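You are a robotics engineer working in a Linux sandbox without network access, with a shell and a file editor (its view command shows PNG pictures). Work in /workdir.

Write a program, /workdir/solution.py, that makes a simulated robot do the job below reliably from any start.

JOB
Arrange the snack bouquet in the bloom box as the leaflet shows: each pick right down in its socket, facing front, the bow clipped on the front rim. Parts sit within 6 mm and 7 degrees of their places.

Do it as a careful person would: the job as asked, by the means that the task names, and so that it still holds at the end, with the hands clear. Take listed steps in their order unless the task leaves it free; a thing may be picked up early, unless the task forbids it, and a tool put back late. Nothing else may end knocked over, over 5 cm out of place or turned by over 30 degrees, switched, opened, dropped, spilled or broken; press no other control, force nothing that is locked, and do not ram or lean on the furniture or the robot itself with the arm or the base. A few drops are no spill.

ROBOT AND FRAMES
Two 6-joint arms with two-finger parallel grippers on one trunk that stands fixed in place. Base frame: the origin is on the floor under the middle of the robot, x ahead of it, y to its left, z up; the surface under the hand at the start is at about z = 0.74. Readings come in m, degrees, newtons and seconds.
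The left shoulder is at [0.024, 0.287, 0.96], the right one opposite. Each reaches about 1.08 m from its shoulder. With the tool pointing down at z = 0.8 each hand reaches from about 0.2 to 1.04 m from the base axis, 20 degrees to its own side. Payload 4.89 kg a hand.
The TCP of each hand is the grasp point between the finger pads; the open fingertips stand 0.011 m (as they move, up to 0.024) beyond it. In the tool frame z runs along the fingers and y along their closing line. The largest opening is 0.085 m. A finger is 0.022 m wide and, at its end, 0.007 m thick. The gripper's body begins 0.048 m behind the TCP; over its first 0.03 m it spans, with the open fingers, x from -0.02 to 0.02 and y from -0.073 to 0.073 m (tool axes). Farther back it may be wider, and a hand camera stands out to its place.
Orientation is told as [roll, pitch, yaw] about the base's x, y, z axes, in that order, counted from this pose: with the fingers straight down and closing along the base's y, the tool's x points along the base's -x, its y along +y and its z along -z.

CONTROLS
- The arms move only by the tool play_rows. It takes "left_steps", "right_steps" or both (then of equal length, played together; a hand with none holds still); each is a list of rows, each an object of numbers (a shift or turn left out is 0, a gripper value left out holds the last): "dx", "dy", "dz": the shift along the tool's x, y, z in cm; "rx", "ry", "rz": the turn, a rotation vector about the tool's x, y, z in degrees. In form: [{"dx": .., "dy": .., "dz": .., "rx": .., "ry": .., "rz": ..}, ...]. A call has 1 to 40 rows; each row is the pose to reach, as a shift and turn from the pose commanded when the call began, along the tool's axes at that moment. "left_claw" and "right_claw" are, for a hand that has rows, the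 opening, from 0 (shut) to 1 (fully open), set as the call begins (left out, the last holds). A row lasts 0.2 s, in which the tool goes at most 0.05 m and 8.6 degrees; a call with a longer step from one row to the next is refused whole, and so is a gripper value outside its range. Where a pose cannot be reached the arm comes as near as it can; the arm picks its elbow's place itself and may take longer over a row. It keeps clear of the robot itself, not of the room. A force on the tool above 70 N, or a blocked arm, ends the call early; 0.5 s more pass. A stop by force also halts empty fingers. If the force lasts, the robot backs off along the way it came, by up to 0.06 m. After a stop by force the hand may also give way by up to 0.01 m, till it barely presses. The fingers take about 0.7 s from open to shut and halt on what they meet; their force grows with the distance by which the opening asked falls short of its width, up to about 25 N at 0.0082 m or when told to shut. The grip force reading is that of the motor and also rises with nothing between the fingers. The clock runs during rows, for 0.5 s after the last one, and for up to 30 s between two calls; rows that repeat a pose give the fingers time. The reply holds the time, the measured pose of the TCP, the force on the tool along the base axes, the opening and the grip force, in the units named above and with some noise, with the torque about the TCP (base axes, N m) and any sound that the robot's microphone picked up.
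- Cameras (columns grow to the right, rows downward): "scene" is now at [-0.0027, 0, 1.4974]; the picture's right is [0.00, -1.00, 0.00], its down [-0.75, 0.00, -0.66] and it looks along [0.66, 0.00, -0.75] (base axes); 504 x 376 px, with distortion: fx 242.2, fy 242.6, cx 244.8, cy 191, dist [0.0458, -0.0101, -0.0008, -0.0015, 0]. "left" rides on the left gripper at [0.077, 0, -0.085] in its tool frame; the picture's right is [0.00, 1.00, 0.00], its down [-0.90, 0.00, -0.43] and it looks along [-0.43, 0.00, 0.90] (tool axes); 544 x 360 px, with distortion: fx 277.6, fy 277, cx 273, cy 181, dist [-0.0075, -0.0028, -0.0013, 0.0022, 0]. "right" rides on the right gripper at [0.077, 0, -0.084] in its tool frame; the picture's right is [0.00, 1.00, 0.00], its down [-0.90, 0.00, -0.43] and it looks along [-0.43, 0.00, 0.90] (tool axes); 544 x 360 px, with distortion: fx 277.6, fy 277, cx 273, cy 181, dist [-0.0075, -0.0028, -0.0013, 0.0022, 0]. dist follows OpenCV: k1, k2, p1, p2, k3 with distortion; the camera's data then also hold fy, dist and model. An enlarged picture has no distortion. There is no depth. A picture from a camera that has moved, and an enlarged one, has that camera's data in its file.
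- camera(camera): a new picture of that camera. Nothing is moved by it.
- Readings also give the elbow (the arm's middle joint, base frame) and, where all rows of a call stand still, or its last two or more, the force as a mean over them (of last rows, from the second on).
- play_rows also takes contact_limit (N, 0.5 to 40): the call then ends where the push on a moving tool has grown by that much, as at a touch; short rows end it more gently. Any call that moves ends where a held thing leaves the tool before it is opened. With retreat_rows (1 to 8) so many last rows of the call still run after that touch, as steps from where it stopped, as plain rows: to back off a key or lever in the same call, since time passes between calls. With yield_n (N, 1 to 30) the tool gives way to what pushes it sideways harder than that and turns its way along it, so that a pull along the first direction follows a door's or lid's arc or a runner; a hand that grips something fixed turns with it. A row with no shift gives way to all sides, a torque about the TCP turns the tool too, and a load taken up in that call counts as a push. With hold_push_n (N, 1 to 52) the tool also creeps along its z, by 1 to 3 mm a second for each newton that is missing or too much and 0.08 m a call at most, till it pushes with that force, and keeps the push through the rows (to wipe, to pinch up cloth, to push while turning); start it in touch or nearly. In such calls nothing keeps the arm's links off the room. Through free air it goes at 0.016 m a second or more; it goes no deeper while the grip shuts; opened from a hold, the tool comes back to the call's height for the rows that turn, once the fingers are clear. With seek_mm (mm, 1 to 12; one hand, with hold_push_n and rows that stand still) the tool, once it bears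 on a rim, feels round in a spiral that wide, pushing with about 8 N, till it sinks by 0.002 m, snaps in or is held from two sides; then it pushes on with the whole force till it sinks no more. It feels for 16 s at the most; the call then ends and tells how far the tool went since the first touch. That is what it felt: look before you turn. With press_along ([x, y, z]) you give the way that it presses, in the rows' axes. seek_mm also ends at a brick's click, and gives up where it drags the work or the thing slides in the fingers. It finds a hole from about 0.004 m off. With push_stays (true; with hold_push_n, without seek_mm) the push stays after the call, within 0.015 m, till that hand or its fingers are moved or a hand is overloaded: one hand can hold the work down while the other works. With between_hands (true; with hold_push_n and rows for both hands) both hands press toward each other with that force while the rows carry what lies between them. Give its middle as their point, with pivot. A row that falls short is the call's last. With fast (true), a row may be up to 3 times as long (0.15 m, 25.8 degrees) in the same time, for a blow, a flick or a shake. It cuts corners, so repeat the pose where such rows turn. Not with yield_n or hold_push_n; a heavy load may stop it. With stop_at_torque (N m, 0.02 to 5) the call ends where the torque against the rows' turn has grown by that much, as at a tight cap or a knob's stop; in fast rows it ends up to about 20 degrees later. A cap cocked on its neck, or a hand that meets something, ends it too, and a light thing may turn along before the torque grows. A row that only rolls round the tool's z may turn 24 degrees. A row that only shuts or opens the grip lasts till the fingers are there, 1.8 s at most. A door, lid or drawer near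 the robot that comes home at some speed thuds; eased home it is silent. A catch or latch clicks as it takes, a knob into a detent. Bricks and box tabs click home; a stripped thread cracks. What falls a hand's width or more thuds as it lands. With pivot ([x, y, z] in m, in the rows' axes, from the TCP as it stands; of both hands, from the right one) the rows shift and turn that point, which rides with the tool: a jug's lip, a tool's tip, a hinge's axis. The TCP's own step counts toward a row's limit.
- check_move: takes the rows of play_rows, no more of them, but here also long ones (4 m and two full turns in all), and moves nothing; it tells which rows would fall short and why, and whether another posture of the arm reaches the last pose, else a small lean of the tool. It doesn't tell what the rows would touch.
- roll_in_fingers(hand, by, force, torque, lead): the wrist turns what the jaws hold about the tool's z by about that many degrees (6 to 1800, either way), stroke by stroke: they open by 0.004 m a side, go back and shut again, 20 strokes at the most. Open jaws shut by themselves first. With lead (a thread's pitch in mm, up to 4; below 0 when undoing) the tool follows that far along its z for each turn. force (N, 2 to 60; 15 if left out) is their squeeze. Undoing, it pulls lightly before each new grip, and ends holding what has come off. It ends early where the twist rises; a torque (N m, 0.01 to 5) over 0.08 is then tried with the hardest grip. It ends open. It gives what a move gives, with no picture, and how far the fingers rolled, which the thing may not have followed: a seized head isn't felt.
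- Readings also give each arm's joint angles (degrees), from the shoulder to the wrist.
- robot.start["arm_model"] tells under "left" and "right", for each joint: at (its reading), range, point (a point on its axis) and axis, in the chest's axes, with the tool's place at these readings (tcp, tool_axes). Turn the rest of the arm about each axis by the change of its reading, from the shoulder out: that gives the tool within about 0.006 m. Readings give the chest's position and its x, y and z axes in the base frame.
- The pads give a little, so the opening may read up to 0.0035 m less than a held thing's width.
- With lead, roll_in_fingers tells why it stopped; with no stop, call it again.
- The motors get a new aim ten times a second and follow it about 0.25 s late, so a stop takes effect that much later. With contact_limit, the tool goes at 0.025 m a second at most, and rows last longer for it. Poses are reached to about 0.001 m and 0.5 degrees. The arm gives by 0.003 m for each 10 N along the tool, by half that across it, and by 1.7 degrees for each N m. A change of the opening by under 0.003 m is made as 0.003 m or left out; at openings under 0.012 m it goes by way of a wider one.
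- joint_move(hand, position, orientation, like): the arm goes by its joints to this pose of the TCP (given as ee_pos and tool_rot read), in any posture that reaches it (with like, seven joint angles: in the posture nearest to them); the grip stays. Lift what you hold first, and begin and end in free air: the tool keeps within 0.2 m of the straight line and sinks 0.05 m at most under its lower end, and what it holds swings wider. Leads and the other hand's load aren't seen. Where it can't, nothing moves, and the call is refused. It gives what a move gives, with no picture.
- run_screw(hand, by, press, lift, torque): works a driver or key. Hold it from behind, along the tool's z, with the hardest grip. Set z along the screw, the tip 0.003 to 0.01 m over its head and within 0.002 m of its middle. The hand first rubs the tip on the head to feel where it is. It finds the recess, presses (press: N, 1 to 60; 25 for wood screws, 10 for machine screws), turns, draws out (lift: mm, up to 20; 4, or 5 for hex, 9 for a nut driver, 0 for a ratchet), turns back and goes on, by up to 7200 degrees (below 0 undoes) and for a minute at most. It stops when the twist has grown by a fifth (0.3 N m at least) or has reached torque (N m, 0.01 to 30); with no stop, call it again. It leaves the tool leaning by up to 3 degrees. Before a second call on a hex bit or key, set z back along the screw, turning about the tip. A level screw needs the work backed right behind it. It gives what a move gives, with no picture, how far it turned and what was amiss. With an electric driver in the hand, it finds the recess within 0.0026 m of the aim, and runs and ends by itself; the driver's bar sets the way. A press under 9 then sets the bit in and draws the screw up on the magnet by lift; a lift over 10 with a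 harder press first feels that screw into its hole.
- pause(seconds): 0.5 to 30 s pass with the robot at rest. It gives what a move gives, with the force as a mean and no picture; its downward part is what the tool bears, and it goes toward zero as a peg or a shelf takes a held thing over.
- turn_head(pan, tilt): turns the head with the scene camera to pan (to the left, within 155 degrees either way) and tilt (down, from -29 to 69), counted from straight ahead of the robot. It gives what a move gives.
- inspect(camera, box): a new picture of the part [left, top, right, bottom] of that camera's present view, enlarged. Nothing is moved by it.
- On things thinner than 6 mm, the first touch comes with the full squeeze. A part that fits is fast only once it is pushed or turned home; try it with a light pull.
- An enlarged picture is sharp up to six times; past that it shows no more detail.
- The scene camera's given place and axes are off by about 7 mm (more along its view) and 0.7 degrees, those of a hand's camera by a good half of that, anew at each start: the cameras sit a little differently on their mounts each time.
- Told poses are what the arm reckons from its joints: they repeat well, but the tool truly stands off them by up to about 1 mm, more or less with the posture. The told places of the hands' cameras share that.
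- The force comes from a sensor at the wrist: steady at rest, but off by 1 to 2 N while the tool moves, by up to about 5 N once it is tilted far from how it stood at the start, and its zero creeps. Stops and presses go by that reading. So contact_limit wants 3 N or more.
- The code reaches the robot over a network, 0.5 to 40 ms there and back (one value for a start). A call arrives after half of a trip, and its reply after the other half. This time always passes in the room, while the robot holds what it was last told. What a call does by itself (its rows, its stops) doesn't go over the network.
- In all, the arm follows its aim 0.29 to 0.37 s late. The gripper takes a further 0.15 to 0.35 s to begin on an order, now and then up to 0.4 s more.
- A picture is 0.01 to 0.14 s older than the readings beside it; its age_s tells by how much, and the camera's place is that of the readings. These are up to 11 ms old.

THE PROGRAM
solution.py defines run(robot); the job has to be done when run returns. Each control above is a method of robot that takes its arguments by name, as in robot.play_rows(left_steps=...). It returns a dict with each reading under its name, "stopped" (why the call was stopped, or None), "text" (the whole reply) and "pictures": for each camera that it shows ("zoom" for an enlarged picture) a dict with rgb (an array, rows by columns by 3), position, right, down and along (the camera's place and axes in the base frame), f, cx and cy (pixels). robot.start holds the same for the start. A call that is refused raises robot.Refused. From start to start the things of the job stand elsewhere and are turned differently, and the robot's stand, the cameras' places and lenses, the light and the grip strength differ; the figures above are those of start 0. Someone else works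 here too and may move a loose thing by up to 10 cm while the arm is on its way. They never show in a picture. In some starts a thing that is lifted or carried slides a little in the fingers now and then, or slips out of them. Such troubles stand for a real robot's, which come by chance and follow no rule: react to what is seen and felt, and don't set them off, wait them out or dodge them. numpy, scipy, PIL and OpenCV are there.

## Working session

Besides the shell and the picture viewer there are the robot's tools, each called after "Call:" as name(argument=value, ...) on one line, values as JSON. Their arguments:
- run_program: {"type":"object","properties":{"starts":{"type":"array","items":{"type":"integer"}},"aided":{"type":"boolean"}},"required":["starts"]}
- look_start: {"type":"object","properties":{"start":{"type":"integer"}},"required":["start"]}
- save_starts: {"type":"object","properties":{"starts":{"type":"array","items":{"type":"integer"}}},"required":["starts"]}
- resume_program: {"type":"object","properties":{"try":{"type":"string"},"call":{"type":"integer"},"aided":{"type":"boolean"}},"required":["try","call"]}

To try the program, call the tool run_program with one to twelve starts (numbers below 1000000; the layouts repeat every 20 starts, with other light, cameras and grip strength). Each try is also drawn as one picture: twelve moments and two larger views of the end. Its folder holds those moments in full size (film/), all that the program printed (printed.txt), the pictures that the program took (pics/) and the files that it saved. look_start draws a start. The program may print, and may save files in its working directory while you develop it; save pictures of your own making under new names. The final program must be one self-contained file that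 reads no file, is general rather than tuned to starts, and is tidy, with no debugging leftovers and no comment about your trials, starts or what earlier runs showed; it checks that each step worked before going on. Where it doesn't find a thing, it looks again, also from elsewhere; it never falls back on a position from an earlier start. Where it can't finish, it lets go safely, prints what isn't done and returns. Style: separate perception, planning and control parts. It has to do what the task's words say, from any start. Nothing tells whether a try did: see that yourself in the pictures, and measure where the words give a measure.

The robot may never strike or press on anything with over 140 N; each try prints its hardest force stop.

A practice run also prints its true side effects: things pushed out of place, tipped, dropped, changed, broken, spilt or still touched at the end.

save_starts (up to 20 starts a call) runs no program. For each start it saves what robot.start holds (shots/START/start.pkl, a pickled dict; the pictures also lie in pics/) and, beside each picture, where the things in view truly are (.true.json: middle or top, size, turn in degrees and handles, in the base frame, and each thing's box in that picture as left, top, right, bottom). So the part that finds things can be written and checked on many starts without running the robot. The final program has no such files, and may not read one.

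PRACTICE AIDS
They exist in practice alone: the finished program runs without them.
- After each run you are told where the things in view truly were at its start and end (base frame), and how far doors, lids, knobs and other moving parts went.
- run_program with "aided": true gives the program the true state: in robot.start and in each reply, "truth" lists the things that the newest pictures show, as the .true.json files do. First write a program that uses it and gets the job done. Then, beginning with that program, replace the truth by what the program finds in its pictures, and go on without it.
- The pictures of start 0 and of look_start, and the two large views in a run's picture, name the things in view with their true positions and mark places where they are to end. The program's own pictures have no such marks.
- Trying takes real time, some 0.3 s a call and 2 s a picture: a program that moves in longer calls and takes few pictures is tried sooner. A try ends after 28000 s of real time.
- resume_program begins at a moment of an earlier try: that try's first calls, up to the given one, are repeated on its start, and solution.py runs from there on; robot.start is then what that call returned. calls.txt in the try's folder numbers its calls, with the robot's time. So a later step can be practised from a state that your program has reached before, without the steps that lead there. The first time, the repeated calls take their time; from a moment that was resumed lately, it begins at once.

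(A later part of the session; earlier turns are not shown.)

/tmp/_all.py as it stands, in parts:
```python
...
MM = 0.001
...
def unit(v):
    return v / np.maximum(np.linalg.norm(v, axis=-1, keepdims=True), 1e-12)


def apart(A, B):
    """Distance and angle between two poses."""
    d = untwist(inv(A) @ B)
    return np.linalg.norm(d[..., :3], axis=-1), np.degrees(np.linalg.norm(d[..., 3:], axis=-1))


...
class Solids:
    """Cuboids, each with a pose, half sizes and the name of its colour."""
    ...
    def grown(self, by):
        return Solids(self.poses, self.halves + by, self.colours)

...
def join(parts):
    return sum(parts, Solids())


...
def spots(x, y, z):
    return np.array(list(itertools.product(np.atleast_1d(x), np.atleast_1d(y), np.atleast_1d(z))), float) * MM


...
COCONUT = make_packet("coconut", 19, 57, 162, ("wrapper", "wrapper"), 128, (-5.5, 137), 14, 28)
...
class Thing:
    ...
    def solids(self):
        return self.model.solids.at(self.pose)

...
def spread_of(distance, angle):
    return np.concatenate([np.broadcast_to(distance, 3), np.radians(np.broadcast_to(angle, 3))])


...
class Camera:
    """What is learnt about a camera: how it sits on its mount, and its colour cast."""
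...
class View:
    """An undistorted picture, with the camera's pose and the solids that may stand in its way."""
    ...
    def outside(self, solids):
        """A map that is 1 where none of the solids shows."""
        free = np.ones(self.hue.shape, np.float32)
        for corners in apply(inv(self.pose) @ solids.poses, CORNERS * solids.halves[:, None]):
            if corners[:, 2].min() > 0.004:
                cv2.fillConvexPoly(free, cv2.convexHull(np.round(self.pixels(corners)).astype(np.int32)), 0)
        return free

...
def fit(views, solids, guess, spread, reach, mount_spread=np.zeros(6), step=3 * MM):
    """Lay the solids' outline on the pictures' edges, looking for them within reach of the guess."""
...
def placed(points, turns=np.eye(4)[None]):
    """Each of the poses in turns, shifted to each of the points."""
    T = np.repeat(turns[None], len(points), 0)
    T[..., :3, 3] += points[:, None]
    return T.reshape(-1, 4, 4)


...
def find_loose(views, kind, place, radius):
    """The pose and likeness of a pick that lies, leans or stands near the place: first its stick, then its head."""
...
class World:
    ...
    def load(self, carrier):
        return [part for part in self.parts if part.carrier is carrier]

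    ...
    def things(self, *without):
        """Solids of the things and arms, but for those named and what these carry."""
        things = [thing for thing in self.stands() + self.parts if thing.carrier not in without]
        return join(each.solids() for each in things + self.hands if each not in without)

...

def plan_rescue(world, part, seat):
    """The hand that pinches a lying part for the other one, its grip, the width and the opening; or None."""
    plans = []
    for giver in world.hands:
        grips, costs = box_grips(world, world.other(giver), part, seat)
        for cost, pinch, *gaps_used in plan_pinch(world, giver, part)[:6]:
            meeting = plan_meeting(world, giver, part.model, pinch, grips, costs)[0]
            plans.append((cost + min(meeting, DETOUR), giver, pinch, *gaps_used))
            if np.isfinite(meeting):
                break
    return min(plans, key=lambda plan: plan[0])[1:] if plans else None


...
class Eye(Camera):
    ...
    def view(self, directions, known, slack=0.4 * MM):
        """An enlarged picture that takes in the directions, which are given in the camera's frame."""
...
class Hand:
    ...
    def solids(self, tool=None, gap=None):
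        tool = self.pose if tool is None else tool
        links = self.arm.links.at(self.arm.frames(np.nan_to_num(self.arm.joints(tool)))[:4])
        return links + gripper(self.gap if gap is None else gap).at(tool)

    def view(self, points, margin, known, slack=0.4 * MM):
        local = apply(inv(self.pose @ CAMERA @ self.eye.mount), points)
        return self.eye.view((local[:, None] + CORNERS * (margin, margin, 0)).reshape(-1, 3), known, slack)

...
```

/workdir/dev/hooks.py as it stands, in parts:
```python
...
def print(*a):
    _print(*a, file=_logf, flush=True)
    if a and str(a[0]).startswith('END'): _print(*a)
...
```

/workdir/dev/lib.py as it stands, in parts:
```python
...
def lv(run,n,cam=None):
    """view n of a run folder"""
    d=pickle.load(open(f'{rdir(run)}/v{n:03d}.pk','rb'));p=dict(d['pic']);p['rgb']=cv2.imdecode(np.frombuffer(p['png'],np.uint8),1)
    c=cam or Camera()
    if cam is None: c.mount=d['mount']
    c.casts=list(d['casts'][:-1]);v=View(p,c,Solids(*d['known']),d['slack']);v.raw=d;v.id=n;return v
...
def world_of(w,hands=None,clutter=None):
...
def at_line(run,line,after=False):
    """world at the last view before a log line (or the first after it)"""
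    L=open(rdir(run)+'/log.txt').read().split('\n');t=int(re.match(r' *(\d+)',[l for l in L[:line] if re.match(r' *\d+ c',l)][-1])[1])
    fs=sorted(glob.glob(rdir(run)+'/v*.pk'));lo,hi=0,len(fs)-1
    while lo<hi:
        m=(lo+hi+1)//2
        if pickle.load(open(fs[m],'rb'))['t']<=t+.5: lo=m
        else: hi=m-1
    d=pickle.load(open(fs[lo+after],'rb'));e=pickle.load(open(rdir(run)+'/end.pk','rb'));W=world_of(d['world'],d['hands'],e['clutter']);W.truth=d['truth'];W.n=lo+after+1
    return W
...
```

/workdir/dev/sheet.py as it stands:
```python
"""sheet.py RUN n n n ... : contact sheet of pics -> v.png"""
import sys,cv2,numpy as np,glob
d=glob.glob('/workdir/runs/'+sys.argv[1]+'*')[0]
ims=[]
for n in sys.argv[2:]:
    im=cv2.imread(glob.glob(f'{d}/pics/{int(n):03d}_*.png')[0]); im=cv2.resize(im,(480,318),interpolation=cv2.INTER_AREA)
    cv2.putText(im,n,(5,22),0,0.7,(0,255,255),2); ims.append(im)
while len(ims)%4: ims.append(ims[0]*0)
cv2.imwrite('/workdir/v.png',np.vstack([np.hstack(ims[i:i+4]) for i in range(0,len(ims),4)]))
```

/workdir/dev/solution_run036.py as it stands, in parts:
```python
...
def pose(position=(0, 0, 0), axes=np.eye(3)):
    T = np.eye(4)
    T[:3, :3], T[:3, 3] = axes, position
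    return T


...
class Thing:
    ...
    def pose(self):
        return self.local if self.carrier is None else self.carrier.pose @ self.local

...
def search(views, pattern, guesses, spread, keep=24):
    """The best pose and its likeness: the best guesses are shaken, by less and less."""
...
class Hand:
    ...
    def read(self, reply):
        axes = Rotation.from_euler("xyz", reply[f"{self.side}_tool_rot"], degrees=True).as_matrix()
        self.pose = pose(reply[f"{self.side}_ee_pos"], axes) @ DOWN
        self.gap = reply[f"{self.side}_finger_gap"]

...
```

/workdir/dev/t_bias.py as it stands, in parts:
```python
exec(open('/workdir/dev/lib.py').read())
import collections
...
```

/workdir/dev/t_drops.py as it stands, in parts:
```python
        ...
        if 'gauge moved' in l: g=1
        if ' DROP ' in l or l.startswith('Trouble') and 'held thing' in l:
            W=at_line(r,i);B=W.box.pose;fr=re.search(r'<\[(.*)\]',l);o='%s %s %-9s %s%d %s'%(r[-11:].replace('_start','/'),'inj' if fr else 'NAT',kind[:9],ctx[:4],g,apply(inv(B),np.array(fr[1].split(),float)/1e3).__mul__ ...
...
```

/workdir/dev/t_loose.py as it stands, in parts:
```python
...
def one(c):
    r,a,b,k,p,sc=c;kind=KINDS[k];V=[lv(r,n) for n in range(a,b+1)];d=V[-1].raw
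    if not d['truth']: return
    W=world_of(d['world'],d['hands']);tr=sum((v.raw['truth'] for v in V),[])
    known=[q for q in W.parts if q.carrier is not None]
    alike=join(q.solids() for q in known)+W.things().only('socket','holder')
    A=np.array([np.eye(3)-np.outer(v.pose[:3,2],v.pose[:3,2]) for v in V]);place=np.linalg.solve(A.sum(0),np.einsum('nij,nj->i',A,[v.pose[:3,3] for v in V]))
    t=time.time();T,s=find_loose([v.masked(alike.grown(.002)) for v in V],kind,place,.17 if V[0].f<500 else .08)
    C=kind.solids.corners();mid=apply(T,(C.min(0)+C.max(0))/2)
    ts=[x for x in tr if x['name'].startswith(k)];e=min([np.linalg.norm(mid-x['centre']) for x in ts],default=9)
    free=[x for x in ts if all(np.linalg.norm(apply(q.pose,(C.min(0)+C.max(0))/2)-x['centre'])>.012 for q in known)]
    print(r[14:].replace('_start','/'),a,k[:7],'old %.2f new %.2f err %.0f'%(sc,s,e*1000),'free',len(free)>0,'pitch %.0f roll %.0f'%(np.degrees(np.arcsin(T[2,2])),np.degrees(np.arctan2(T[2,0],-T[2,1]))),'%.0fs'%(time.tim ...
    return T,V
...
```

```bash
cd /workdir; cp dev/solution_run036.py solution.py; cat > dev/t_fling.py <<'EOF'
exec(open('/workdir/dev/lib.py').read())
for r in sorted(glob.glob('/workdir/runs/0[123]*')):
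    try: L=open(r+'/log.txt').read().split('\n')
    except OSError: continue
    for i,l in enumerate(L):
        if not('STOP' in l and 'held thing' in l): continue
        if any(' DROP ' in x for x in L[i-2:i+2]): continue
        try:
            W0=at_line(r,i+1);W=at_line(r,i+1,True)
            m=W.missing[-1];kind=m.model.name;tip=m.pose[:3,3];at=None
            for l2 in L[i+2:]:
                q=re.search(r'find_(loose|standing|bow) v\S+ .*-> \(?<\[(.*)\] \S+ ?([\d.]*)',l2)
                if q and (not q[3] or float(q[3])>.15): at=np.array(q[2].split(),float)/1e3;break
            side=re.search(r'\((left|right)',l)[1]
            print(r[14:],kind,'gap before %.1f'%([h for h in W0.hands if h.side==side][0].gap*1e3),'tip',tip*100,'landed',None if at is None else at*100,'d %.0f'%(np.linalg.norm((at-tip)[:2])*100) if at is not None else '')
        except Exception as e: print(r[14:],'?',repr(e)[:50])
EOF
python3 dev/t_fling.py | sort -k2,3
```

```text
013_start5 ? IndexError('list index out of range')
025_start13 ? IndexError('list index out of range')
025_start4 ? IndexError('list index out of range')
025_start7 ? IndexError('list index out of range')
026_start43 ? IndexError('list index out of range')
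025_start2 bow gap before 52.8 tip [49.45 -7.99 82.98] landed [34.8 -7.  75. ] d 15
026_start28 bow gap before 56.8 tip [56.22  2.73 80.46] landed [55.2  1.7 79.1] d 1
026_start28 bow gap before 56.8 tip [56.22  2.73 80.46] landed [56.2  3.9 80. ] d 1
026_start51 bow gap before 53.6 tip [ 56.99 -10.49  81.35] landed [ 57.4 -10.7  78.7] d 0
026_start56 bow gap before 56.3 tip [43.78  4.75 95.58] landed [ 39.5 -14.6  79.9] d 20
026_start56 bow gap before 56.9 tip [45.93 -0.56 97.19] landed [ 70.4 -45.9  77.7] d 52
029_start72 bow gap before 56.9 tip [63.03  8.62 91.96] landed [74.8 16.4 75.9] d 14
031_start83 bow gap before 84.7 tip [ 60.26 -30.69  84.7 ] landed [ 42.  -20.3  76.5] d 21
035_start116 bow gap before 56.8 tip [ 51.25 -15.11  90.31] landed [45.5 -4.4 75.3] d 12
020_start5 coconut gap before 84.7 tip [38.21 14.69 81.52] landed None 
025_start2 coconut gap before 85.1 tip [48.11  6.69 96.79] landed [54.6 13.8 77.9] d 10
029_start74 coconut gap before 52.0 tip [ 47.78 -15.51  78.89] landed [51.4 -7.  75.1] d 9
029_start79 coconut gap before 10.8 tip [38.68  2.97 81.71] landed [36.  -3.1 75.2] d 7
029_start79 coconut gap before 21.9 tip [31.25 -1.37 93.49] landed [39.5 -2.7 74.2] d 8
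029_start79 coconut gap before 21.9 tip [38.61 18.69 91.41] landed [40.2 19.6 90.6] d 2
029_start79 coconut gap before 52.4 tip [39.66 -2.97 76.23] landed [39.7 -3.4 74.2] d 0
029_start79 coconut gap before 85.3 tip [41.07  6.01 80.3 ] landed [25.6  2.7 74.4] d 16
029_start79 coconut gap before 85.3 tip [41.5  24.48 85.17] landed [45.3 36.4 75.5] d 13
031_start79 coconut gap before 13.5 tip [59.83  5.79 84.24] landed [ 72.5 -17.4  79.4] d 26
031_start82 coconut gap before 85.1 tip [43.29  4.21 88.92] landed [34.7 13.4 75.3] d 13
032_start93 coconut gap before 85.3 tip [ 49.45 -11.43  89.01] landed [48.2 -8.6 74.1] d 3
035_start114 coconut gap before 37.6 tip [57.95 19.15 94.74] landed [51.1 20.5 74.2] d 7
020_start36 greeting gap before 85.1 tip [37.98  0.02 83.01] landed None 
031_start83 greeting gap before 4.1 tip [ 56.52 -17.42  84.97] landed [ 54.6 -18.7  74.1] d 2
032_start93 greeting gap before 8.1 tip [70.3  -2.54 92.28] landed [68.2 -1.4 74.1] d 2
035_start114 greeting gap before 85.1 tip [ 64.74 -18.83  91.73] landed [ 64.3 -20.6  76.3] d 2
020_start27 money gap before 1.2 tip [51.25  5.94 90.82] landed None 
020_start27 money gap before 85.2 tip [42.01  0.07 83.01] landed None 
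025_start18 money gap before 1.2 tip [ 44.14 -28.09  82.04] landed [ 45.4 -27.2  74.2] d 2
025_start18 money gap before 1.2 tip [ 44.27 -12.2   92.8 ] landed [41.6 -7.  74.5] d 6
025_start18 money gap before 1.2 tip [46.67 -4.31 98.88] landed [46.5 -3.4 74.1] d 1
025_start18 money gap before 85.0 tip [64.21 10.   79.82] landed [64.2 10.  75.6] d 0
025_start2 money gap before 84.7 tip [67.85  3.58 93.22] landed [74.1 20.4 74.7] d 18
026_start40 money gap before 85.1 tip [ 61.65   0.57 108.06] landed [61.3  2.1 74.2] d 2
029_start72 money gap before 85.2 tip [40.43 -6.82 89.99] landed [39.9 -9.7 74.1] d 3
029_start78 money gap before 1.1 tip [ 50.16 -13.54  89.81] landed [ 45.  -13.5  74.1] d 5
029_start78 money gap before 85.1 tip [ 65.26  13.08 104.36] landed [63.1 20.2 77.7] d 7
032_start95 money gap before 85.3 tip [ 35.77 -12.23  79.89] landed [ 38.1 -14.5  74.1] d 3
035_start110 money gap before 85.1 tip [64.44 -3.99 81.22] landed [64.4  4.1 74. ] d 8
035_start119 money gap before 84.7 tip [40.7   3.42 79.95] landed [41.3  3.6 74.2] d 1
025_start7 owl gap before 84.8 tip [ 61.1  -21.76  92.09] landed [ 61.4 -22.2  75.5] d 1
028_start63 owl gap before 1.2 tip [56.88  0.02 89.09] landed [55.4 -1.5 74.1] d 2
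029_start72 owl gap before 1.2 tip [41.79 -5.84 81.95] landed [40.4 -7.1 74.2] d 2
031_start84 owl gap before 1.2 tip [66.25  2.59 90.73] landed [59.7  1.8 74.4] d 7
032_start89 owl gap before 85.1 tip [50.84 -3.45 80.04] landed [50.3 -3.  74.3] d 1
032_start93 owl gap before 84.8 tip [ 83.84 -29.09  78.74] landed [ 83.8 -29.2  75.6] d 0
035_start110 owl gap before 85.1 tip [58.94 -6.42 83.04] landed [55.8 -6.4 74.2] d 3
035_start114 owl gap before 85.1 tip [61.83 -9.83 84.  ] landed [ 66.4 -11.9  74.3] d 5
035_start116 owl gap before 1.2 tip [41.52 -0.81 81.75] landed [41.3  3.7 74.3] d 5
025_start13 pink daisy gap before 3.8 tip [ 50.83 -17.78  87.42] landed [ 51.3 -28.2  74.2] d 10
025_start6 pink daisy gap before 3.2 tip [ 54.21 -15.73  86.95] landed [ 51.6 -19.9  74.1] d 5
025_start7 pink daisy gap before 22.3 tip [48.31  1.32 83.82] landed [50.2  0.1 74.4] d 2
028_start63 pink daisy gap before 85.2 tip [ 59.14 -40.29  80.41] landed [ 59.1 -40.3  75.6] d 0
031_start82 pink daisy gap before 24.1 tip [ 42.23 -21.04  79.96] landed [ 38.2 -17.3  75.4] d 5
032_start93 pink daisy gap before 4.1 tip [ 56.4  -34.38  88.09] landed [ 60.6 -32.   75.3] d 5
020_start22 wafer gap before 7.6 tip [ 38.01 -14.67  81.8 ] landed None 
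025_start18 wafer gap before 10.9 tip [ 49.92 -17.16  93.79] landed [ 48.9 -14.6  75.3] d 3
025_start18 wafer gap before 85.0 tip [55.04  5.3  94.11] landed [64.9  5.1 76.5] d 10
026_start40 wafer gap before 85.1 tip [ 60.43 -16.87  82.09] landed [ 50.3 -18.2  74.2] d 10
026_start40 wafer gap before 85.1 tip [ 67.98 -24.79  80.17] landed [ 63.3 -31.   74.8] d 8
028_start71 wafer gap before 84.8 tip [ 44.17 -17.37  79.89] landed [ 42.5 -20.6  75.2] d 4
029_start78 wafer gap before 10.8 tip [48.33 -6.06 91.92] landed [45.6 -5.  75.1] d 3
029_start78 wafer gap before 84.7 tip [58.28 11.64 80.47] landed [ 45.  -13.5  74.1] d 28
020_start27 white daisy gap before 28.8 tip [ 54.88 -13.61  75.6 ] landed None 
020_start27 white daisy gap before 7.2 tip [57.49  9.74 88.55] landed None 
020_start34 white daisy gap before 4.1 tip [44.73 -4.45 85.78] landed None 
020_start5 white daisy gap before 85.3 tip [ 58.56 -15.92  80.8 ] landed None 
025_start18 white daisy gap before 3.5 tip [ 43.94 -12.49  86.11] landed [44.9  1.2 75.6] d 14
025_start18 white daisy gap before 85.0 tip [ 44.02 -10.52  80.01] landed [ 45.  -12.2  75.7] d 2
025_start18 white daisy gap before 85.0 tip [ 56.22 -29.21  86.34] landed [ 45.3 -43.9  75.5] d 18
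025_start4 white daisy gap before 3.6 tip [50.73  5.29 87.22] landed [52.4 -4.2 74.4] d 10
026_start43 white daisy gap before 7.6 tip [ 55.02 -12.32  83.75] landed [ 52.1 -13.   75.6] d 3
026_start43 white daisy gap before 85.0 tip [ 51.02 -17.48  80.04] landed [ 53.9 -23.4  75.3] d 7
031_start79 white daisy gap before 85.3 tip [40.61  3.52 79.97] landed [40.4  3.7 75.3] d 0
031_start86 white daisy gap before 7.5 tip [ 62.81 -15.62  85.7 ] landed [ 54.4 -16.   75.2] d 8
031_start86 white daisy gap before 85.2 tip [ 50.98 -14.01  79.97] landed [ 50.7 -14.4  74.1] d 0
031_start87 white daisy gap before 22.0 tip [ 53.82 -10.25  80.94] landed [53.2 -8.6 76.7] d 2
031_start87 white daisy gap before 7.6 tip [51.25  3.68 83.9 ] landed [48.7  4.  75.5] d 3
032_start89 white daisy gap before 85.1 tip [ 54.53 -10.73  78.62] landed [ 55.7 -11.7  74.2] d 2
035_start108 white daisy gap before 3.5 tip [40.94 -5.24 87.14] landed [ 46.4 -14.2  75.5] d 10
035_start108 white daisy gap before 85.1 tip [44.07  3.42 80.01] landed [45.2  2.7 74.1] d 1
035_start117 white daisy gap before 85.2 tip [ 54.05 -11.49  81.45] landed [ 57.9 -17.7  75.4] d 7
```

```bash
cd /workdir; cat > dev/mk_setins.py <<'EOF'
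exec(open('/workdir/dev/lib.py').read())
rows=[]
for r in sorted(sum((glob.glob('/workdir/runs/%s_*'%a) for a in ('028','031','035')),[])):
    L=open(r+'/log.txt').read().split('\n')
    idx=[i for i,l in enumerate(L) if re.search(r' set_in [lr]',l) and 'bow' not in l and 'EXC' not in l]
    for a in idx:
        b=next(j for j in range(a+1,len(L)) if re.search(r'^Trouble|c\d+ +(fill|audit|hunt|lay_down|finish)',L[j]));seg=L[a:b]
        g=[j for j,x in enumerate(seg) if 'gauge moved' in x]
        if not g: continue
        gv=int(re.search(r'v\d+-(\d+)',seg[g[0]-1])[1])
        fits=[int(re.search(r'fit v(\d+)',x)[1]) for x in seg[g[0]:] if ' fit v' in x]
        F=[np.array(re.search(r'\[(.*)\]',x)[1].split(),float) for x in seg if ' force ' in x]
        out='ok' if not L[b].startswith('Trouble') else 'miss' if 'go into' in L[b] else 'slid' if 'slid' in L[b] else 'other'
        if out=='other' or len(fits)<2: continue
        rows.append(dict(r=r,gv=gv,n=fits[-1],F=F,out=out,touch=[x for x in seg if 'touch' in x],kind=re.search(r'set_in \w+ (.*)',L[a])[1].strip()))
pickle.dump(rows,open('/workdir/dev/setins.pk','wb'));print(len(rows))
EOF
python3 dev/mk_setins.py
cat > dev/t_side.py <<'EOF'
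exec(open('/workdir/dev/lib.py').read())
rows=pickle.load(open('/workdir/dev/setins.pk','rb'));A=[]
for w in rows:
    if len(w['F'])<2: continue
    d=pickle.load(open('%s/v%03d.pk'%(w['r'],w['n']),'rb'));W=world_of(d['world'],d['hands']);h=[h for h in W.hands if W.load(h)][0];p=W.load(h)[0]
    F=(np.array(w['F'][1:])-w['F'][0])@p.pose[:3,:3]
    if len(F)==1: A.append((F[0,2],np.hypot(*F[0,:2]),w['out'],w['kind'],w['r'][14:],w['n']))
    else: print('B',w['out'],w['kind'][:7],w['r'][14:],w['n'],'half %.1f push %.1f pull %.1f side %.1f %.1f  net %.1f'%(F[0,2],F[1,2],-F[2,2],np.hypot(*F[1,:2]),np.hypot(*F[2,:2]),F[1,2]-F[2,2]-.5*(np.hypot(*F[1,:2])+np.hypot(*F[2,:2]))))
print(len(A))
for a in sorted(A,key=lambda a:a[0]-.6*a[1])[:25]: print('A ax %.1f side %.1f'%a[:2],*a[2:])
print(np.percentile([a[1] for a in A],(50,75,90,97,100)),np.percentile([a[0] for a in A],(0,10,50,90,100)))
EOF
python3 dev/t_side.py > /tmp/side.txt; grep -c ^B /tmp/side.txt; grep ^B /tmp/side.txt | awk '{print $NF, $0}' | sort -n | cut -d' ' -f2- | head -32; grep -v ^B /tmp/side.txt
```

```text
541
17
B miss wafer 035_start115 82 half 0.3 push 0.7 pull 0.0 side 1.4 1.5  net -0.8
B miss money 031_start84 141 half 1.1 push 0.7 pull -0.3 side 0.4 0.2  net 0.1
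B miss money 031_start87 169 half -0.3 push -0.6 pull 1.1 side 0.5 0.3  net 0.1
B miss money 031_start78 110 half -0.3 push -0.2 pull 1.0 side 0.3 0.6  net 0.3
B miss coconut 028_start63 158 half 1.2 push 2.4 pull -0.3 side 0.8 0.2  net 1.5
B ok white d 035_start112 46 half 1.5 push 1.6 pull 2.0 side 2.3 1.4  net 1.8
B ok money 028_start65 122 half 1.3 push 1.7 pull 1.1 side 1.1 0.4  net 2.0
B ok coconut 028_start71 132 half 1.0 push 2.5 pull 1.9 side 2.7 1.8  net 2.3
B ok white d 031_start85 38 half 1.5 push 2.1 pull 1.6 side 0.9 1.1  net 2.7
B ok pink da 035_start118 50 half 1.2 push 2.3 pull 2.6 side 2.3 1.9  net 2.8
B ok wafer 031_start85 82 half -0.3 push 1.4 pull 2.1 side 1.0 0.3  net 2.8
B ok money 031_start86 213 half 1.5 push 1.6 pull 1.8 side 0.3 0.6  net 2.9
B ok coconut 028_start66 119 half 0.9 push 2.6 pull 1.4 side 0.9 0.9  net 3.1
B ok money 035_start108 157 half 1.4 push 1.7 pull 2.2 side 0.5 0.2  net 3.5
B ok owl 035_start109 107 half 0.0 push 3.2 pull 1.2 side 0.6 0.4  net 3.9
B ok wafer 028_start70 96 half 0.4 push 3.4 pull 2.2 side 1.4 1.0  net 4.5
B ok white d 031_start78 44 half 1.4 push 2.7 pull 3.0 side 0.0 0.2  net 5.6
492
A ax 1.9 side 2.5 ok pink daisy 035_start112 34
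A ax 1.5 side 1.4 ok coconut 031_start85 100
A ax 1.7 side 1.5 ok pink daisy 031_start84 32
A ax 1.8 side 1.5 ok wafer 035_start110 122
A ax 1.5 side 1.0 ok pink daisy 035_start115 50
A ax 2.3 side 2.3 ok white daisy 028_start71 64
A ax 2.1 side 2.0 ok white daisy 035_start117 57
A ax 1.7 side 1.3 ok white daisy 028_start66 46
A ax 1.8 side 1.5 ok money 035_start117 123
A ax 1.8 side 1.4 ok pink daisy 031_start78 32
A ax 1.6 side 1.0 ok owl 028_start63 106
A ax 1.9 side 1.5 ok pink daisy 031_start86 34
A ax 1.9 side 1.4 ok wafer 035_start114 139
A ax 1.8 side 1.3 ok coconut 028_start63 163
A ax 1.7 side 1.1 ok greeting 035_start112 81
A ax 1.7 side 1.0 ok wafer 031_start81 108
A ax 1.6 side 0.9 ok coconut 028_start62 128
A ax 1.9 side 1.3 ok coconut 035_start118 94
A ax 2.5 side 2.2 ok white daisy 035_start109 42
A ax 2.3 side 1.9 ok pink daisy 028_start68 50
A ax 2.6 side 2.4 ok coconut 028_start63 140
A ax 2.2 side 1.8 ok money 031_start84 158
A ax 3.0 side 3.0 ok white daisy 028_start62 60
A ax 1.6 side 0.7 ok coconut 035_start108 141
A ax 1.7 side 0.7 ok wafer 035_start112 103
[0.88 1.42 1.92 2.41 3.58] [1.51 2.1  3.58 4.84 5.51]
```

```bash
cd /workdir; cat > dev/t_last.py <<'EOF'
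exec(open('/workdir/dev/lib.py').read())
rows=pickle.load(open('/workdir/dev/setins.pk','rb'))
def strayed(view,part):
    """prototype: across-ray shift of the stick"""
    offs=spots(np.arange(-9,9.1,.5),np.arange(-9,9.1,.5),0)
    poses=placed(offs@view.pose[:3,:3].T,part.pose[None])
    c=part.model.colour;shaft=np.linspace(3,25,6)
    ray=unit(part.pose[:3,3]-view.pose[:3,3])@part.pose[:3,:3]
    f=fit([view],part.model.solids,part.pose,spread_of(0.003,(2,2,1)),0.004,step=MM)
    d=(f.pose-part.pose)[:3,3]@part.pose[:3,:3];d-=ray*(d@ray)
    return d*1000,f.share,f.visible,ray
k,n=map(int,sys.argv[1:3])
for w in rows[k::n]:
    o=[]
    for m in (w['gv'],w['n']):
        v=lv(w['r'],m)
        d=pickle.load(open('%s/v%03d.pk'%(w['r'],w['n']),'rb'));W=world_of(d['world'],v.raw['hands']);h=[h for h in W.hands if W.load(h)][0];p=W.load(h)[0]
        v.known=join(x.solids() for x in W.hands).grown(.0015)+(W.things(*W.hands) if m==w['n'] else Solids());v.free=v.outside(v.known)
        s=strayed(v,p);o.append('%s sh %.2f n %d'%(s[0].round(1),s[1],s[2]))
    print(w['out'],w['kind'][:5],w['r'][14:],w['n'],' | '.join(o),'ray',s[3].round(1),'%.1f'%np.linalg.norm(s[0]),flush=True)
EOF
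(python3 dev/t_last.py 0 2 > /tmp/l0.txt &  python3 dev/t_last.py 1 2 > /tmp/l1.txt; wait); cat /tmp/l0.txt /tmp/l1.txt > /tmp/l.txt; grep -v ^ok /tmp/l.txt | sort | sed 's/  */ /g'; echo; grep ^ok /tmp/l.txt | awk '{print $NF, $0}' | sort -rn | cut -d' ' -f2- | sed 's/  */ /g' | head -25; grep -c ^ok /tmp/l.txt
```

```text
miss cocon 028_start63 158 [ 0.2 -0.1 0.1] sh 0.74 n 39 | [-0.2 -0.8 -0.1] sh 0.96 n 24 ray [ 0.4 0. -0.9] 0.9
miss cocon 035_start116 129 [0.1 0.2 0. ] sh 0.96 n 24 | [ 0.2 -0.7 0. ] sh 1.00 n 25 ray [ 0.3 0. -1. ] 0.8
miss money 028_start66 129 [-0. 0. -0.] sh 1.00 n 1 | [-0. 0.1 -0. ] sh 0.50 n 2 ray [ 0.2 0. -1. ] 0.1
miss money 031_start78 110 [-0. -0.3 0. ] sh 0.87 n 31 | [-0.1 -1. 0. ] sh 0.71 n 17 ray [-0.3 0. -1. ] 1.0
miss money 031_start84 141 [0. 0. 0.] sh 0.00 n 27 | [-0.4 -0.3 -0.1] sh 0.14 n 28 ray [ 0.2 0. -1. ] 0.5
miss money 031_start87 169 [5.9 0. 1.2] sh 0.96 n 26 | [-0. 0.5 -0. ] sh 0.55 n 29 ray [ 0.2 0. -1. ] 0.5
miss money 035_start109 172 [0. 0. 0.] sh 0.00 n 29 | [0. 0. 0.] sh 0.00 n 29 ray [-0.2 0. -1. ] 0.0
miss money 035_start109 177 [0. 0. 0.] sh 0.00 n 36 | [-0. -0.3 -0. ] sh 0.03 n 29 ray [-0.2 0. -1. ] 0.3
miss money 035_start117 135 [-0.1 -0.1 -0.1] sh 0.94 n 65 | [3.3 0.7 1.3] sh 0.93 n 41 ray [ 0.4 -0. -0.9] 3.6
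miss money 035_start119 138 [-0. -0.3 0. ] sh 0.30 n 30 | [-0. -0.1 0. ] sh 0.63 n 19 ray [-0.2 0. -1. ] 0.1
miss owl 028_start66 74 [-0. -0.8 -0. ] sh 0.81 n 27 | [ 1.7 -0.8 0.5] sh 0.81 n 27 ray [ 0.3 0. -1. ] 2.0
miss owl 035_start116 75 [ 0.3 -0.7 -0.1] sh 0.97 n 65 | [-2.9 -1.4 1.2] sh 1.00 n 44 ray [-0.4 0. -0.9] 3.4
miss pink 031_start79 63 [-1.1 0.5 0. ] sh 0.37 n 43 | [0. 0. 0.] sh 0.00 n 43 ray [-0. 0. -1.] 0.0
miss pink 031_start81 46 [-0.1 -0.5 0. ] sh 0.95 n 43 | [ 0. -0.1 -0. ] sh 0.51 n 43 ray [-0. -0. -1.] 0.1
miss pink 035_start109 61 [-3.5 0.4 3.9] sh 0.42 n 55 | [ 0.1 0.4 -0.1] sh 0.47 n 58 ray [-0.7 0. -0.7] 0.4
miss wafer 031_start79 105 [0. 0. 0.] sh 0.00 n 0 | [0. 0. 0.] sh 0.00 n 0 ray [-0.3 0. -1. ] 0.0
miss wafer 035_start113 111 [ 0.2 -0. 0. ] sh 0.94 n 31 | [ 0.8 -0.2 0.2] sh 0.97 n 33 ray [ 0.3 0. -1. ] 0.9
miss wafer 035_start115 82 [-2.6 0.1 0.8] sh 0.98 n 42 | [ 0.2 -0.1 -0.1] sh 0.95 n 41 ray [-0.3 0. -1. ] 0.2
miss white 031_start86 129 [0. 0. 0.] sh 0.00 n 7 | [ 3. -1.4 -0.7] sh 0.58 n 19 ray [-0.2 0. -1. ] 3.4
miss white 031_start86 60 [ 0.1 -0.6 0. ] sh 0.53 n 45 | [ 0.1 -0.6 0. ] sh 0.58 n 45 ray [ 0.4 0. -0.9] 0.6
miss white 031_start86 65 [ 0. -0.4 -0. ] sh 0.62 n 24 | [-0.3 -0.6 -0.1] sh 0.53 n 36 ray [ 0.3 0. -0.9] 0.7
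miss white 031_start86 70 [ 0.1 -0.4 0. ] sh 0.82 n 17 | [-0.7 -0.7 -0.3] sh 0.84 n 19 ray [ 0.3 0. -0.9] 1.0
miss white 031_start86 75 [-0. -0.4 -0. ] sh 0.93 n 14 | [-0.3 -0.3 -0.1] sh 0.62 n 16 ray [ 0.3 0. -0.9] 0.4
miss white 031_start86 80 [-0. -0.5 -0. ] sh 0.52 n 23 | [-0.3 -0.5 -0.1] sh 0.38 n 26 ray [ 0.3 0. -0.9] 0.6
miss white 031_start86 88 [-0. -0.4 -0. ] sh 0.55 n 20 | [ 0.6 -1. 0.2] sh 0.40 n 40 ray [ 0.3 0. -0.9] 1.2
slid cocon 028_start71 127 [-0. -0. -0.] sh 0.93 n 40 | [ 1.8 -1.9 0.7] sh 0.96 n 23 ray [ 0.4 0. -0.9] 2.7
slid cocon 031_start79 151 [-0. -0. 0.] sh 0.97 n 40 | [-0.4 -1.2 0.1] sh 0.96 n 23 ray [-0.4 0. -0.9] 1.3
slid cocon 035_start110 128 [ 0.2 0.2 -0.1] sh 0.97 n 39 | [ 0.2 2.1 -0. ] sh 0.96 n 23 ray [-0.4 0. -0.9] 2.1
slid cocon 035_start112 130 [0. 0. 0.] sh 0.00 n 0 | [0. 0. 0.] sh 0.00 n 0 ray [-0.3 0. -1. ] 0.0
slid cocon 035_start115 110 [-0.1 -0. 0. ] sh 0.96 n 27 | [ 0.4 -1.9 -0.1] sh 1.00 n 25 ray [-0.3 0. -1. ] 1.9
slid greet 035_start110 95 [0.2 0.2 0.1] sh 0.94 n 52 | [-2.5 3. -0.9] sh 1.00 n 55 ray [ 0.3 -0. -0.9] 4.1
slid wafer 028_start63 122 [0. 0. 0.] sh 0.00 n 0 | [0. 0. 0.] sh 0.00 n 0 ray [-0.3 0. -1. ] 0.0
slid wafer 028_start63 127 [-0.7 -0. 0.2] sh 1.00 n 36 | [ 1.5 0.9 -0.4] sh 0.98 n 41 ray [-0.3 0. -1. ] 1.8
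slid wafer 028_start68 82 [0. 0. 0.] sh 0.00 n 0 | [0. 0. 0.] sh 0.00 n 0 ray [ 0.3 0. -1. ] 0.0
slid wafer 031_start79 100 [0. 0. 0.] sh 0.00 n 0 | [0. 0. 0.] sh 0.00 n 0 ray [-0.3 0. -1. ] 0.0
slid wafer 031_start82 125 [0. 0. 0.] sh 0.00 n 0 | [0. 0. 0.] sh 0.00 n 0 ray [-0.3 0. -1. ] 0.0
slid wafer 035_start115 87 [ 0.1 0. -0. ] sh 0.91 n 43 | [ 0.9 -0.6 -0.3] sh 0.93 n 43 ray [-0.3 0. -1. ] 1.1

ok white 031_start83 44 [-3.7 -0.2 1.7] sh 0.33 n 55 | [-7. 0.5 3.3] sh 0.91 n 57 ray [-0.4 0. -0.9] 7.8
ok white 028_start64 44 [-2.4 1. 1.1] sh 0.42 n 60 | [-7.1 0.3 3.3] sh 0.71 n 59 ray [-0.4 0. -0.9] 7.8
ok white 031_start82 61 [1.8 0.7 0.9] sh 0.29 n 38 | [6.5 0.6 3.2] sh 0.81 n 37 ray [ 0.4 0. -0.9] 7.3
ok white 035_start118 44 [2.9 1.1 1.3] sh 0.20 n 60 | [6.1 0.7 2.8] sh 0.65 n 52 ray [ 0.4 0. -0.9] 6.7
ok white 028_start62 60 [1.9 0.5 0.9] sh 0.47 n 34 | [ 6. -0.2 3. ] sh 0.50 n 48 ray [ 0.4 -0. -0.9] 6.7
ok white 031_start79 57 [ 0.1 0.8 -0. ] sh 0.38 n 66 | [-5.2 0.9 2.4] sh 0.67 n 63 ray [-0.4 0. -0.9] 5.8
ok white 031_start80 38 [5.6 0.2 2.4] sh 0.37 n 30 | [ 5. -0. 2.1] sh 0.70 n 30 ray [ 0.4 0. -0.9] 5.4
ok pink 031_start83 32 [0. 0. 0.] sh 0.00 n 2 | [5.2 0. 0.6] sh 1.00 n 2 ray [ 0.1 0. -1. ] 5.3
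ok white 031_start87 90 [0.1 0.3 0.1] sh 0.38 n 64 | [3.9 0.5 2.2] sh 0.69 n 51 ray [ 0.5 0. -0.9] 4.5
ok white 028_start66 46 [2. 0.7 1. ] sh 0.31 n 36 | [4. 0.3 2. ] sh 0.89 n 36 ray [ 0.4 0. -0.9] 4.5
ok white 035_start119 38 [ 3.4 -0. 1.5] sh 0.34 n 32 | [ 4. -0.3 1.7] sh 0.61 n 59 ray [ 0.4 0. -0.9] 4.4
ok white 031_start84 44 [2.1 0.9 1. ] sh 0.25 n 63 | [3.7 1. 1.7] sh 0.53 n 58 ray [ 0.4 0. -0.9] 4.2
ok pink 035_start115 32 [-2. 0.4 1.1] sh 0.49 n 51 | [-3.7 0.4 2. ] sh 0.14 n 36 ray [-0.5 0. -0.9] 4.2
ok wafer 031_start78 82 [2.3 0.1 0.7] sh 0.95 n 41 | [-0.3 -4. -0.2] sh 0.71 n 82 ray [ 0.3 0. -1. ] 4.1
ok cocon 028_start71 132 [0.1 0.1 0. ] sh 0.78 n 40 | [2.7 3. 1.1] sh 0.96 n 23 ray [ 0.4 0. -0.9] 4.1
ok pink 035_start108 76 [-1.7 -0.1 0. ] sh 0.74 n 47 | [ 4. 0.4 -0.1] sh 0.93 n 43 ray [-0. 0. -1.] 4.0
ok money 035_start119 143 [-0. -0.3 0. ] sh 0.26 n 31 | [-3.8 0.2 0.9] sh 0.84 n 19 ray [-0.2 0. -1. ] 3.9
ok wafer 031_start98 82 [-0.4 0. -0.1] sh 0.97 n 40 | [ 1.4 -3.3 0.3] sh 0.46 n 82 ray [ 0.3 0. -1. ] 3.7
ok pink 035_start111 46 [-0.7 -0.4 0. ] sh 0.81 n 43 | [ 3.6 0.5 -0.1] sh 0.60 n 42 ray [-0. -0. -1.] 3.7
ok pink 028_start62 78 [-2.5 0.3 1. ] sh 0.53 n 34 | [-3.4 0.3 1.4] sh 0.62 n 34 ray [-0.4 0.1 -0.9] 3.7
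ok owl 031_start86 163 [-0.3 -0.4 -0.1] sh 0.93 n 55 | [ 3.5 -0.5 0.9] sh 0.49 n 49 ray [ 0.2 -0. -1. ] 3.7
ok white 035_start112 46 [4.6 1. 2.1] sh 0.29 n 35 | [2.9 0.8 1.3] sh 0.83 n 35 ray [ 0.4 0. -0.9] 3.3
ok money 035_start110 155 [ 0. -0.1 0. ] sh 0.52 n 31 | [ 3.2 -0.5 0.7] sh 0.90 n 29 ray [ 0.2 0. -1. ] 3.3
ok white 028_start61 64 [-5.7 0.5 2.6] sh 0.49 n 35 | [-2.9 0.2 1.3] sh 0.71 n 38 ray [-0.4 0. -0.9] 3.2
ok wafer 031_start83 119 [0. 0. 0.] sh 0.00 n 0 | [2.9 0.7 0.8] sh 1.00 n 35 ray [ 0.3 0. -1. ] 3.1
504
```

```bash
cd /workdir; python3 dev/sheet.py 036_start128 683 685 689 698 708 724 738 750 762 774 784 789 797 811 819 823
```

```text
(no output)
```

View /workdir/v.png

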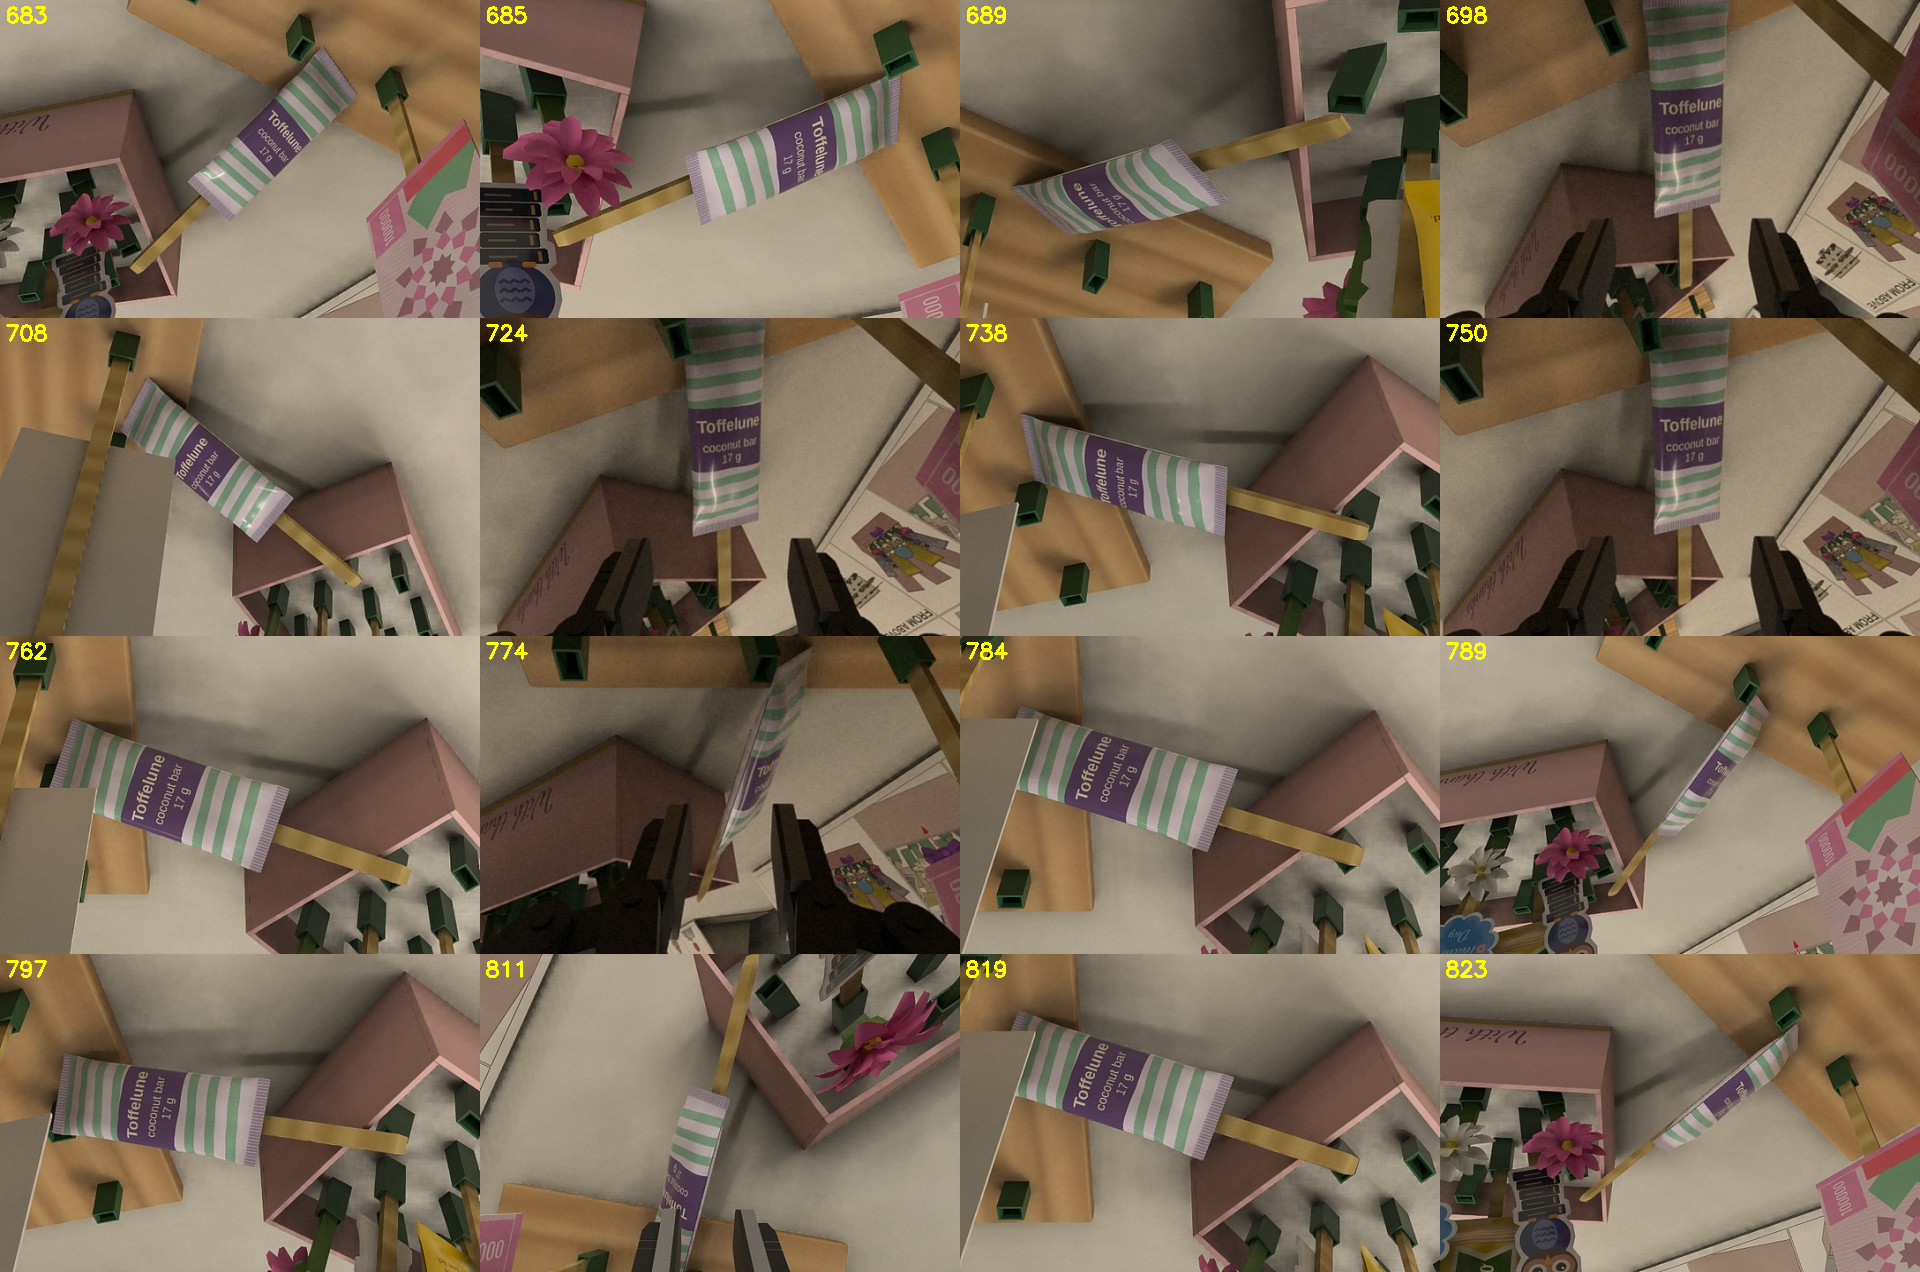

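```bash
cd /workdir; cat > dev/t_roll.py <<'EOF'
exec(open('/workdir/dev/lib.py').read())
import json
def pv(n,cam):
    p=json.load(open('/workdir/runs/036_start128/pics/%d_zoom.json'%n));p['rgb']=cv2.imread('/workdir/runs/036_start128/pics/%d_zoom.png'%n)[:,:,::-1].copy();return View(p,cam,Solids(),2*MM)
for ns in ((683,685,689),(708,712,716),(738,742,744),(762,764,766),(797,802,804),(819,823,827)):
    cam=Camera();vs=[pv(n,cam) for n in ns];T,s=find_loose(vs,COCONUT,np.array([.67,.13,.79]),.08);f=fit(vs,COCONUT.solids,T,spread_of(.003,(4,4,3)),.003,step=MM)
    print(ns,'%.2f'%s,f.pose[:3,3],'roll %.0f'%np.degrees(np.arctan2(f.pose[2,0],-f.pose[2,1])))
for r in sorted(glob.glob('/workdir/runs/02[5-9]*')+glob.glob('/workdir/runs/03[0-5]*')):
    try: L=open(r+'/log.txt').read().split('\n')
    except OSError: continue
    for i,l in enumerate(L):
        m=re.search(r' pinch (.*) (left|right)',l)
        if not m or 'EXC' in l or m[1]=='bow': continue
        try:
            wd=float(re.search(r'plan_rescue.* ([\d.]+) [\d.]+\)',[x for x in L[i-4:i] if 'plan_rescue' in x][-1])[1])
            if abs(wd-.008)<1e-4: continue
            W=at_line(r,i+1,True);p=[p for p in W.parts if p.model.name==m[1] and p.carrier is None];h=[h for h in W.hands if h.side==m[2]][0];p=min(p,key=lambda p:apart(p.pose,h.pose)[0])
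            c=[x for x in L[i:i+12] if 'closed' in x or 'EXC in pinch' in x][:2]
            print(r[14:],m[1],wd,'roll %.0f'%np.degrees(np.arctan2(p.pose[2,0],-p.pose[2,1])),'skew %.0f'%np.degrees(np.arcsin(abs(h.pose[:3,1]@p.pose[:3,:2]).min())),[' '.join(x.split()[2:5]) if 'closed' in x else x[-45:] for x in c])
        except Exception as e: print(r[14:],'?',repr(e)[:40])
EOF
python3 dev/t_roll.py
```

```text
(683, 685, 689) 0.43 [0.66 0.06 0.82] roll -1
(708, 712, 716) 0.36 [0.67 0.05 0.83] roll 1
(738, 742, 744) 0.45 [0.67 0.05 0.83] roll 1
(762, 764, 766) 0.42 [0.67 0.05 0.82] roll -48
(797, 802, 804) 0.46 [0.67 0.05 0.82] roll -48
(819, 823, 827) 0.43 [0.67 0.05 0.83] roll -70
025_start12 coconut 0.038 roll 172 skew 8 ['closed right 37.8', 'closed left 14.1']
025_start18 wafer 0.064 roll 162 skew 18 ['closed left 64.4', 'closed right 11.299999999999999']
025_start6 coconut 0.038 roll -179 skew 0 ['closed left 37.6', 'closed right 11.2']
026_start40 wafer 0.064 roll -28 skew 27 ['closed left 63.70000000000001', 'closed right 11.5']
026_start40 coconut 0.038 roll -173 skew 7 ['closed left 37.5', 'closed right 14.5']
026_start40 coconut 0.038 roll 156 skew 24 ['closed left 37.3', 'closed left 37.3']
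026_start43 coconut 0.038 roll -164 skew 16 ['closed left 37.400000000000006', 'closed right 11.5']
026_start49 coconut 0.038 roll 6 skew 6 ['closed left 38.1', 'closed right 11.2']
026_start54 coconut 0.038 roll 3 skew 4 ['closed right 37.699999999999996', 'closed left 13.899999999999999']
026_start56 coconut 0.038 roll -168 skew 12 ['closed right 37.6', 'closed left 14.8']
028_start63 coconut 0.038 roll -164 skew 17 ['closed left 37.6', 'closed right 16.1']
028_start68 coconut 0.038 roll 14 skew 14 ['closed left 38.0', 'closed right 11.2']
028_start69 coconut 0.038 roll 7 skew 6 ['closed right 37.5', 'closed left 14.0']
028_start71 wafer 0.064 roll 172 skew 8 ['closed left 64.10000000000001', 'closed right 11.2']
029_start72 coconut 0.038 roll 179 skew 1 ['closed right 37.6', 'closed left 11.2']
029_start74 coconut 0.038 roll 5 skew 5 ['closed left 37.6', 'closed left 0.0']
029_start74 coconut 0.038 roll 180 skew 1 ['closed left 37.6', 'closed right 14.0']
029_start76 coconut 0.038 roll -173 skew 8 ['closed left 37.699999999999996', 'closed right 16.6']
029_start78 wafer 0.064 roll 177 skew 3 ['closed left 64.0', 'closed right 10.8']
029_start79 coconut 0.038 roll -180 skew 0 ['closed right 37.5']
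029_start79 coconut 0.038 roll -1 skew 1 ['closed right 37.5']
029_start79 coconut 0.038 roll 2 skew 2 ['closed right 37.5', 'closed left 11.1']
029_start79 coconut 0.038 roll -161 skew 19 ['closed left 38.1', 'closed right 14.0']
029_start79 coconut 0.038 roll 1 skew 1 ['closed right 38.1', 'l; the commanded pose is now the measured one']
029_start79 coconut 0.038 roll -1 skew 2 ['closed right 37.5', 'closed left 11.1']
031_start82 coconut 0.038 roll -178 skew 3 ['closed right 37.5', 'closed left 14.0']
031_start83 coconut 0.038 roll -163 skew 17 ['closed left 37.699999999999996', 'closed right 11.6']
032_start88 coconut 0.038 roll 9 skew 9 ['closed right 38.1', 'closed left 13.899999999999999']
032_start89 owl 0.001 roll -98 skew 8 ['closed right 4.0', 'closed left 1.1']
032_start89 coconut 0.038 roll 7 skew 7 ['closed right 37.6', 'closed left 11.2']
032_start89 coconut 0.038 roll -178 skew 2 ['closed right 37.6', 'closed left 14.1']
032_start89 coconut 0.038 roll -170 skew 10 ['closed right 38.0', 'closed left 13.700000000000001']
032_start90 wafer 0.064 roll -160 skew 20 ['closed right 62.300000000000004']
032_start90 coconut 0.038 roll 179 skew 0 ['closed right 37.400000000000006', 'closed left 14.3']
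032_start92 wafer 0.064 roll -179 skew 1 ['closed right 64.0', 'closed left 11.2']
032_start92 wafer 0.064 roll 171 skew 9 ['closed right 64.0', 'closed left 11.2']
032_start92 coconut 0.038 roll -180 skew 0 ['closed right 38.0']
032_start93 coconut 0.038 roll -9 skew 9 ['closed left 37.5', 'closed right 14.0']
032_start93 coconut 0.038 roll 175 skew 5 ['closed left 37.5', 'closed right 14.0']
032_start94 coconut 0.038 roll 6 skew 6 ['closed left 37.6', 'closed right 14.0']
035_start108 coconut 0.038 roll 15 skew 15 ['closed left 37.6', 'closed right 11.2']
035_start109 coconut 0.038 roll 6 skew 6 ['closed left 38.199999999999996']
035_start112 coconut 0.038 roll 179 skew 1 ['closed right 37.699999999999996']
035_start114 coconut 0.038 roll 8 skew 7 ['closed left 37.6', 'closed left 0.0']
035_start114 coconut 0.038 roll 177 skew 9 ['closed left 37.6']
035_start116 coconut 0.038 roll 173 skew 7 ['closed right 37.6']
```

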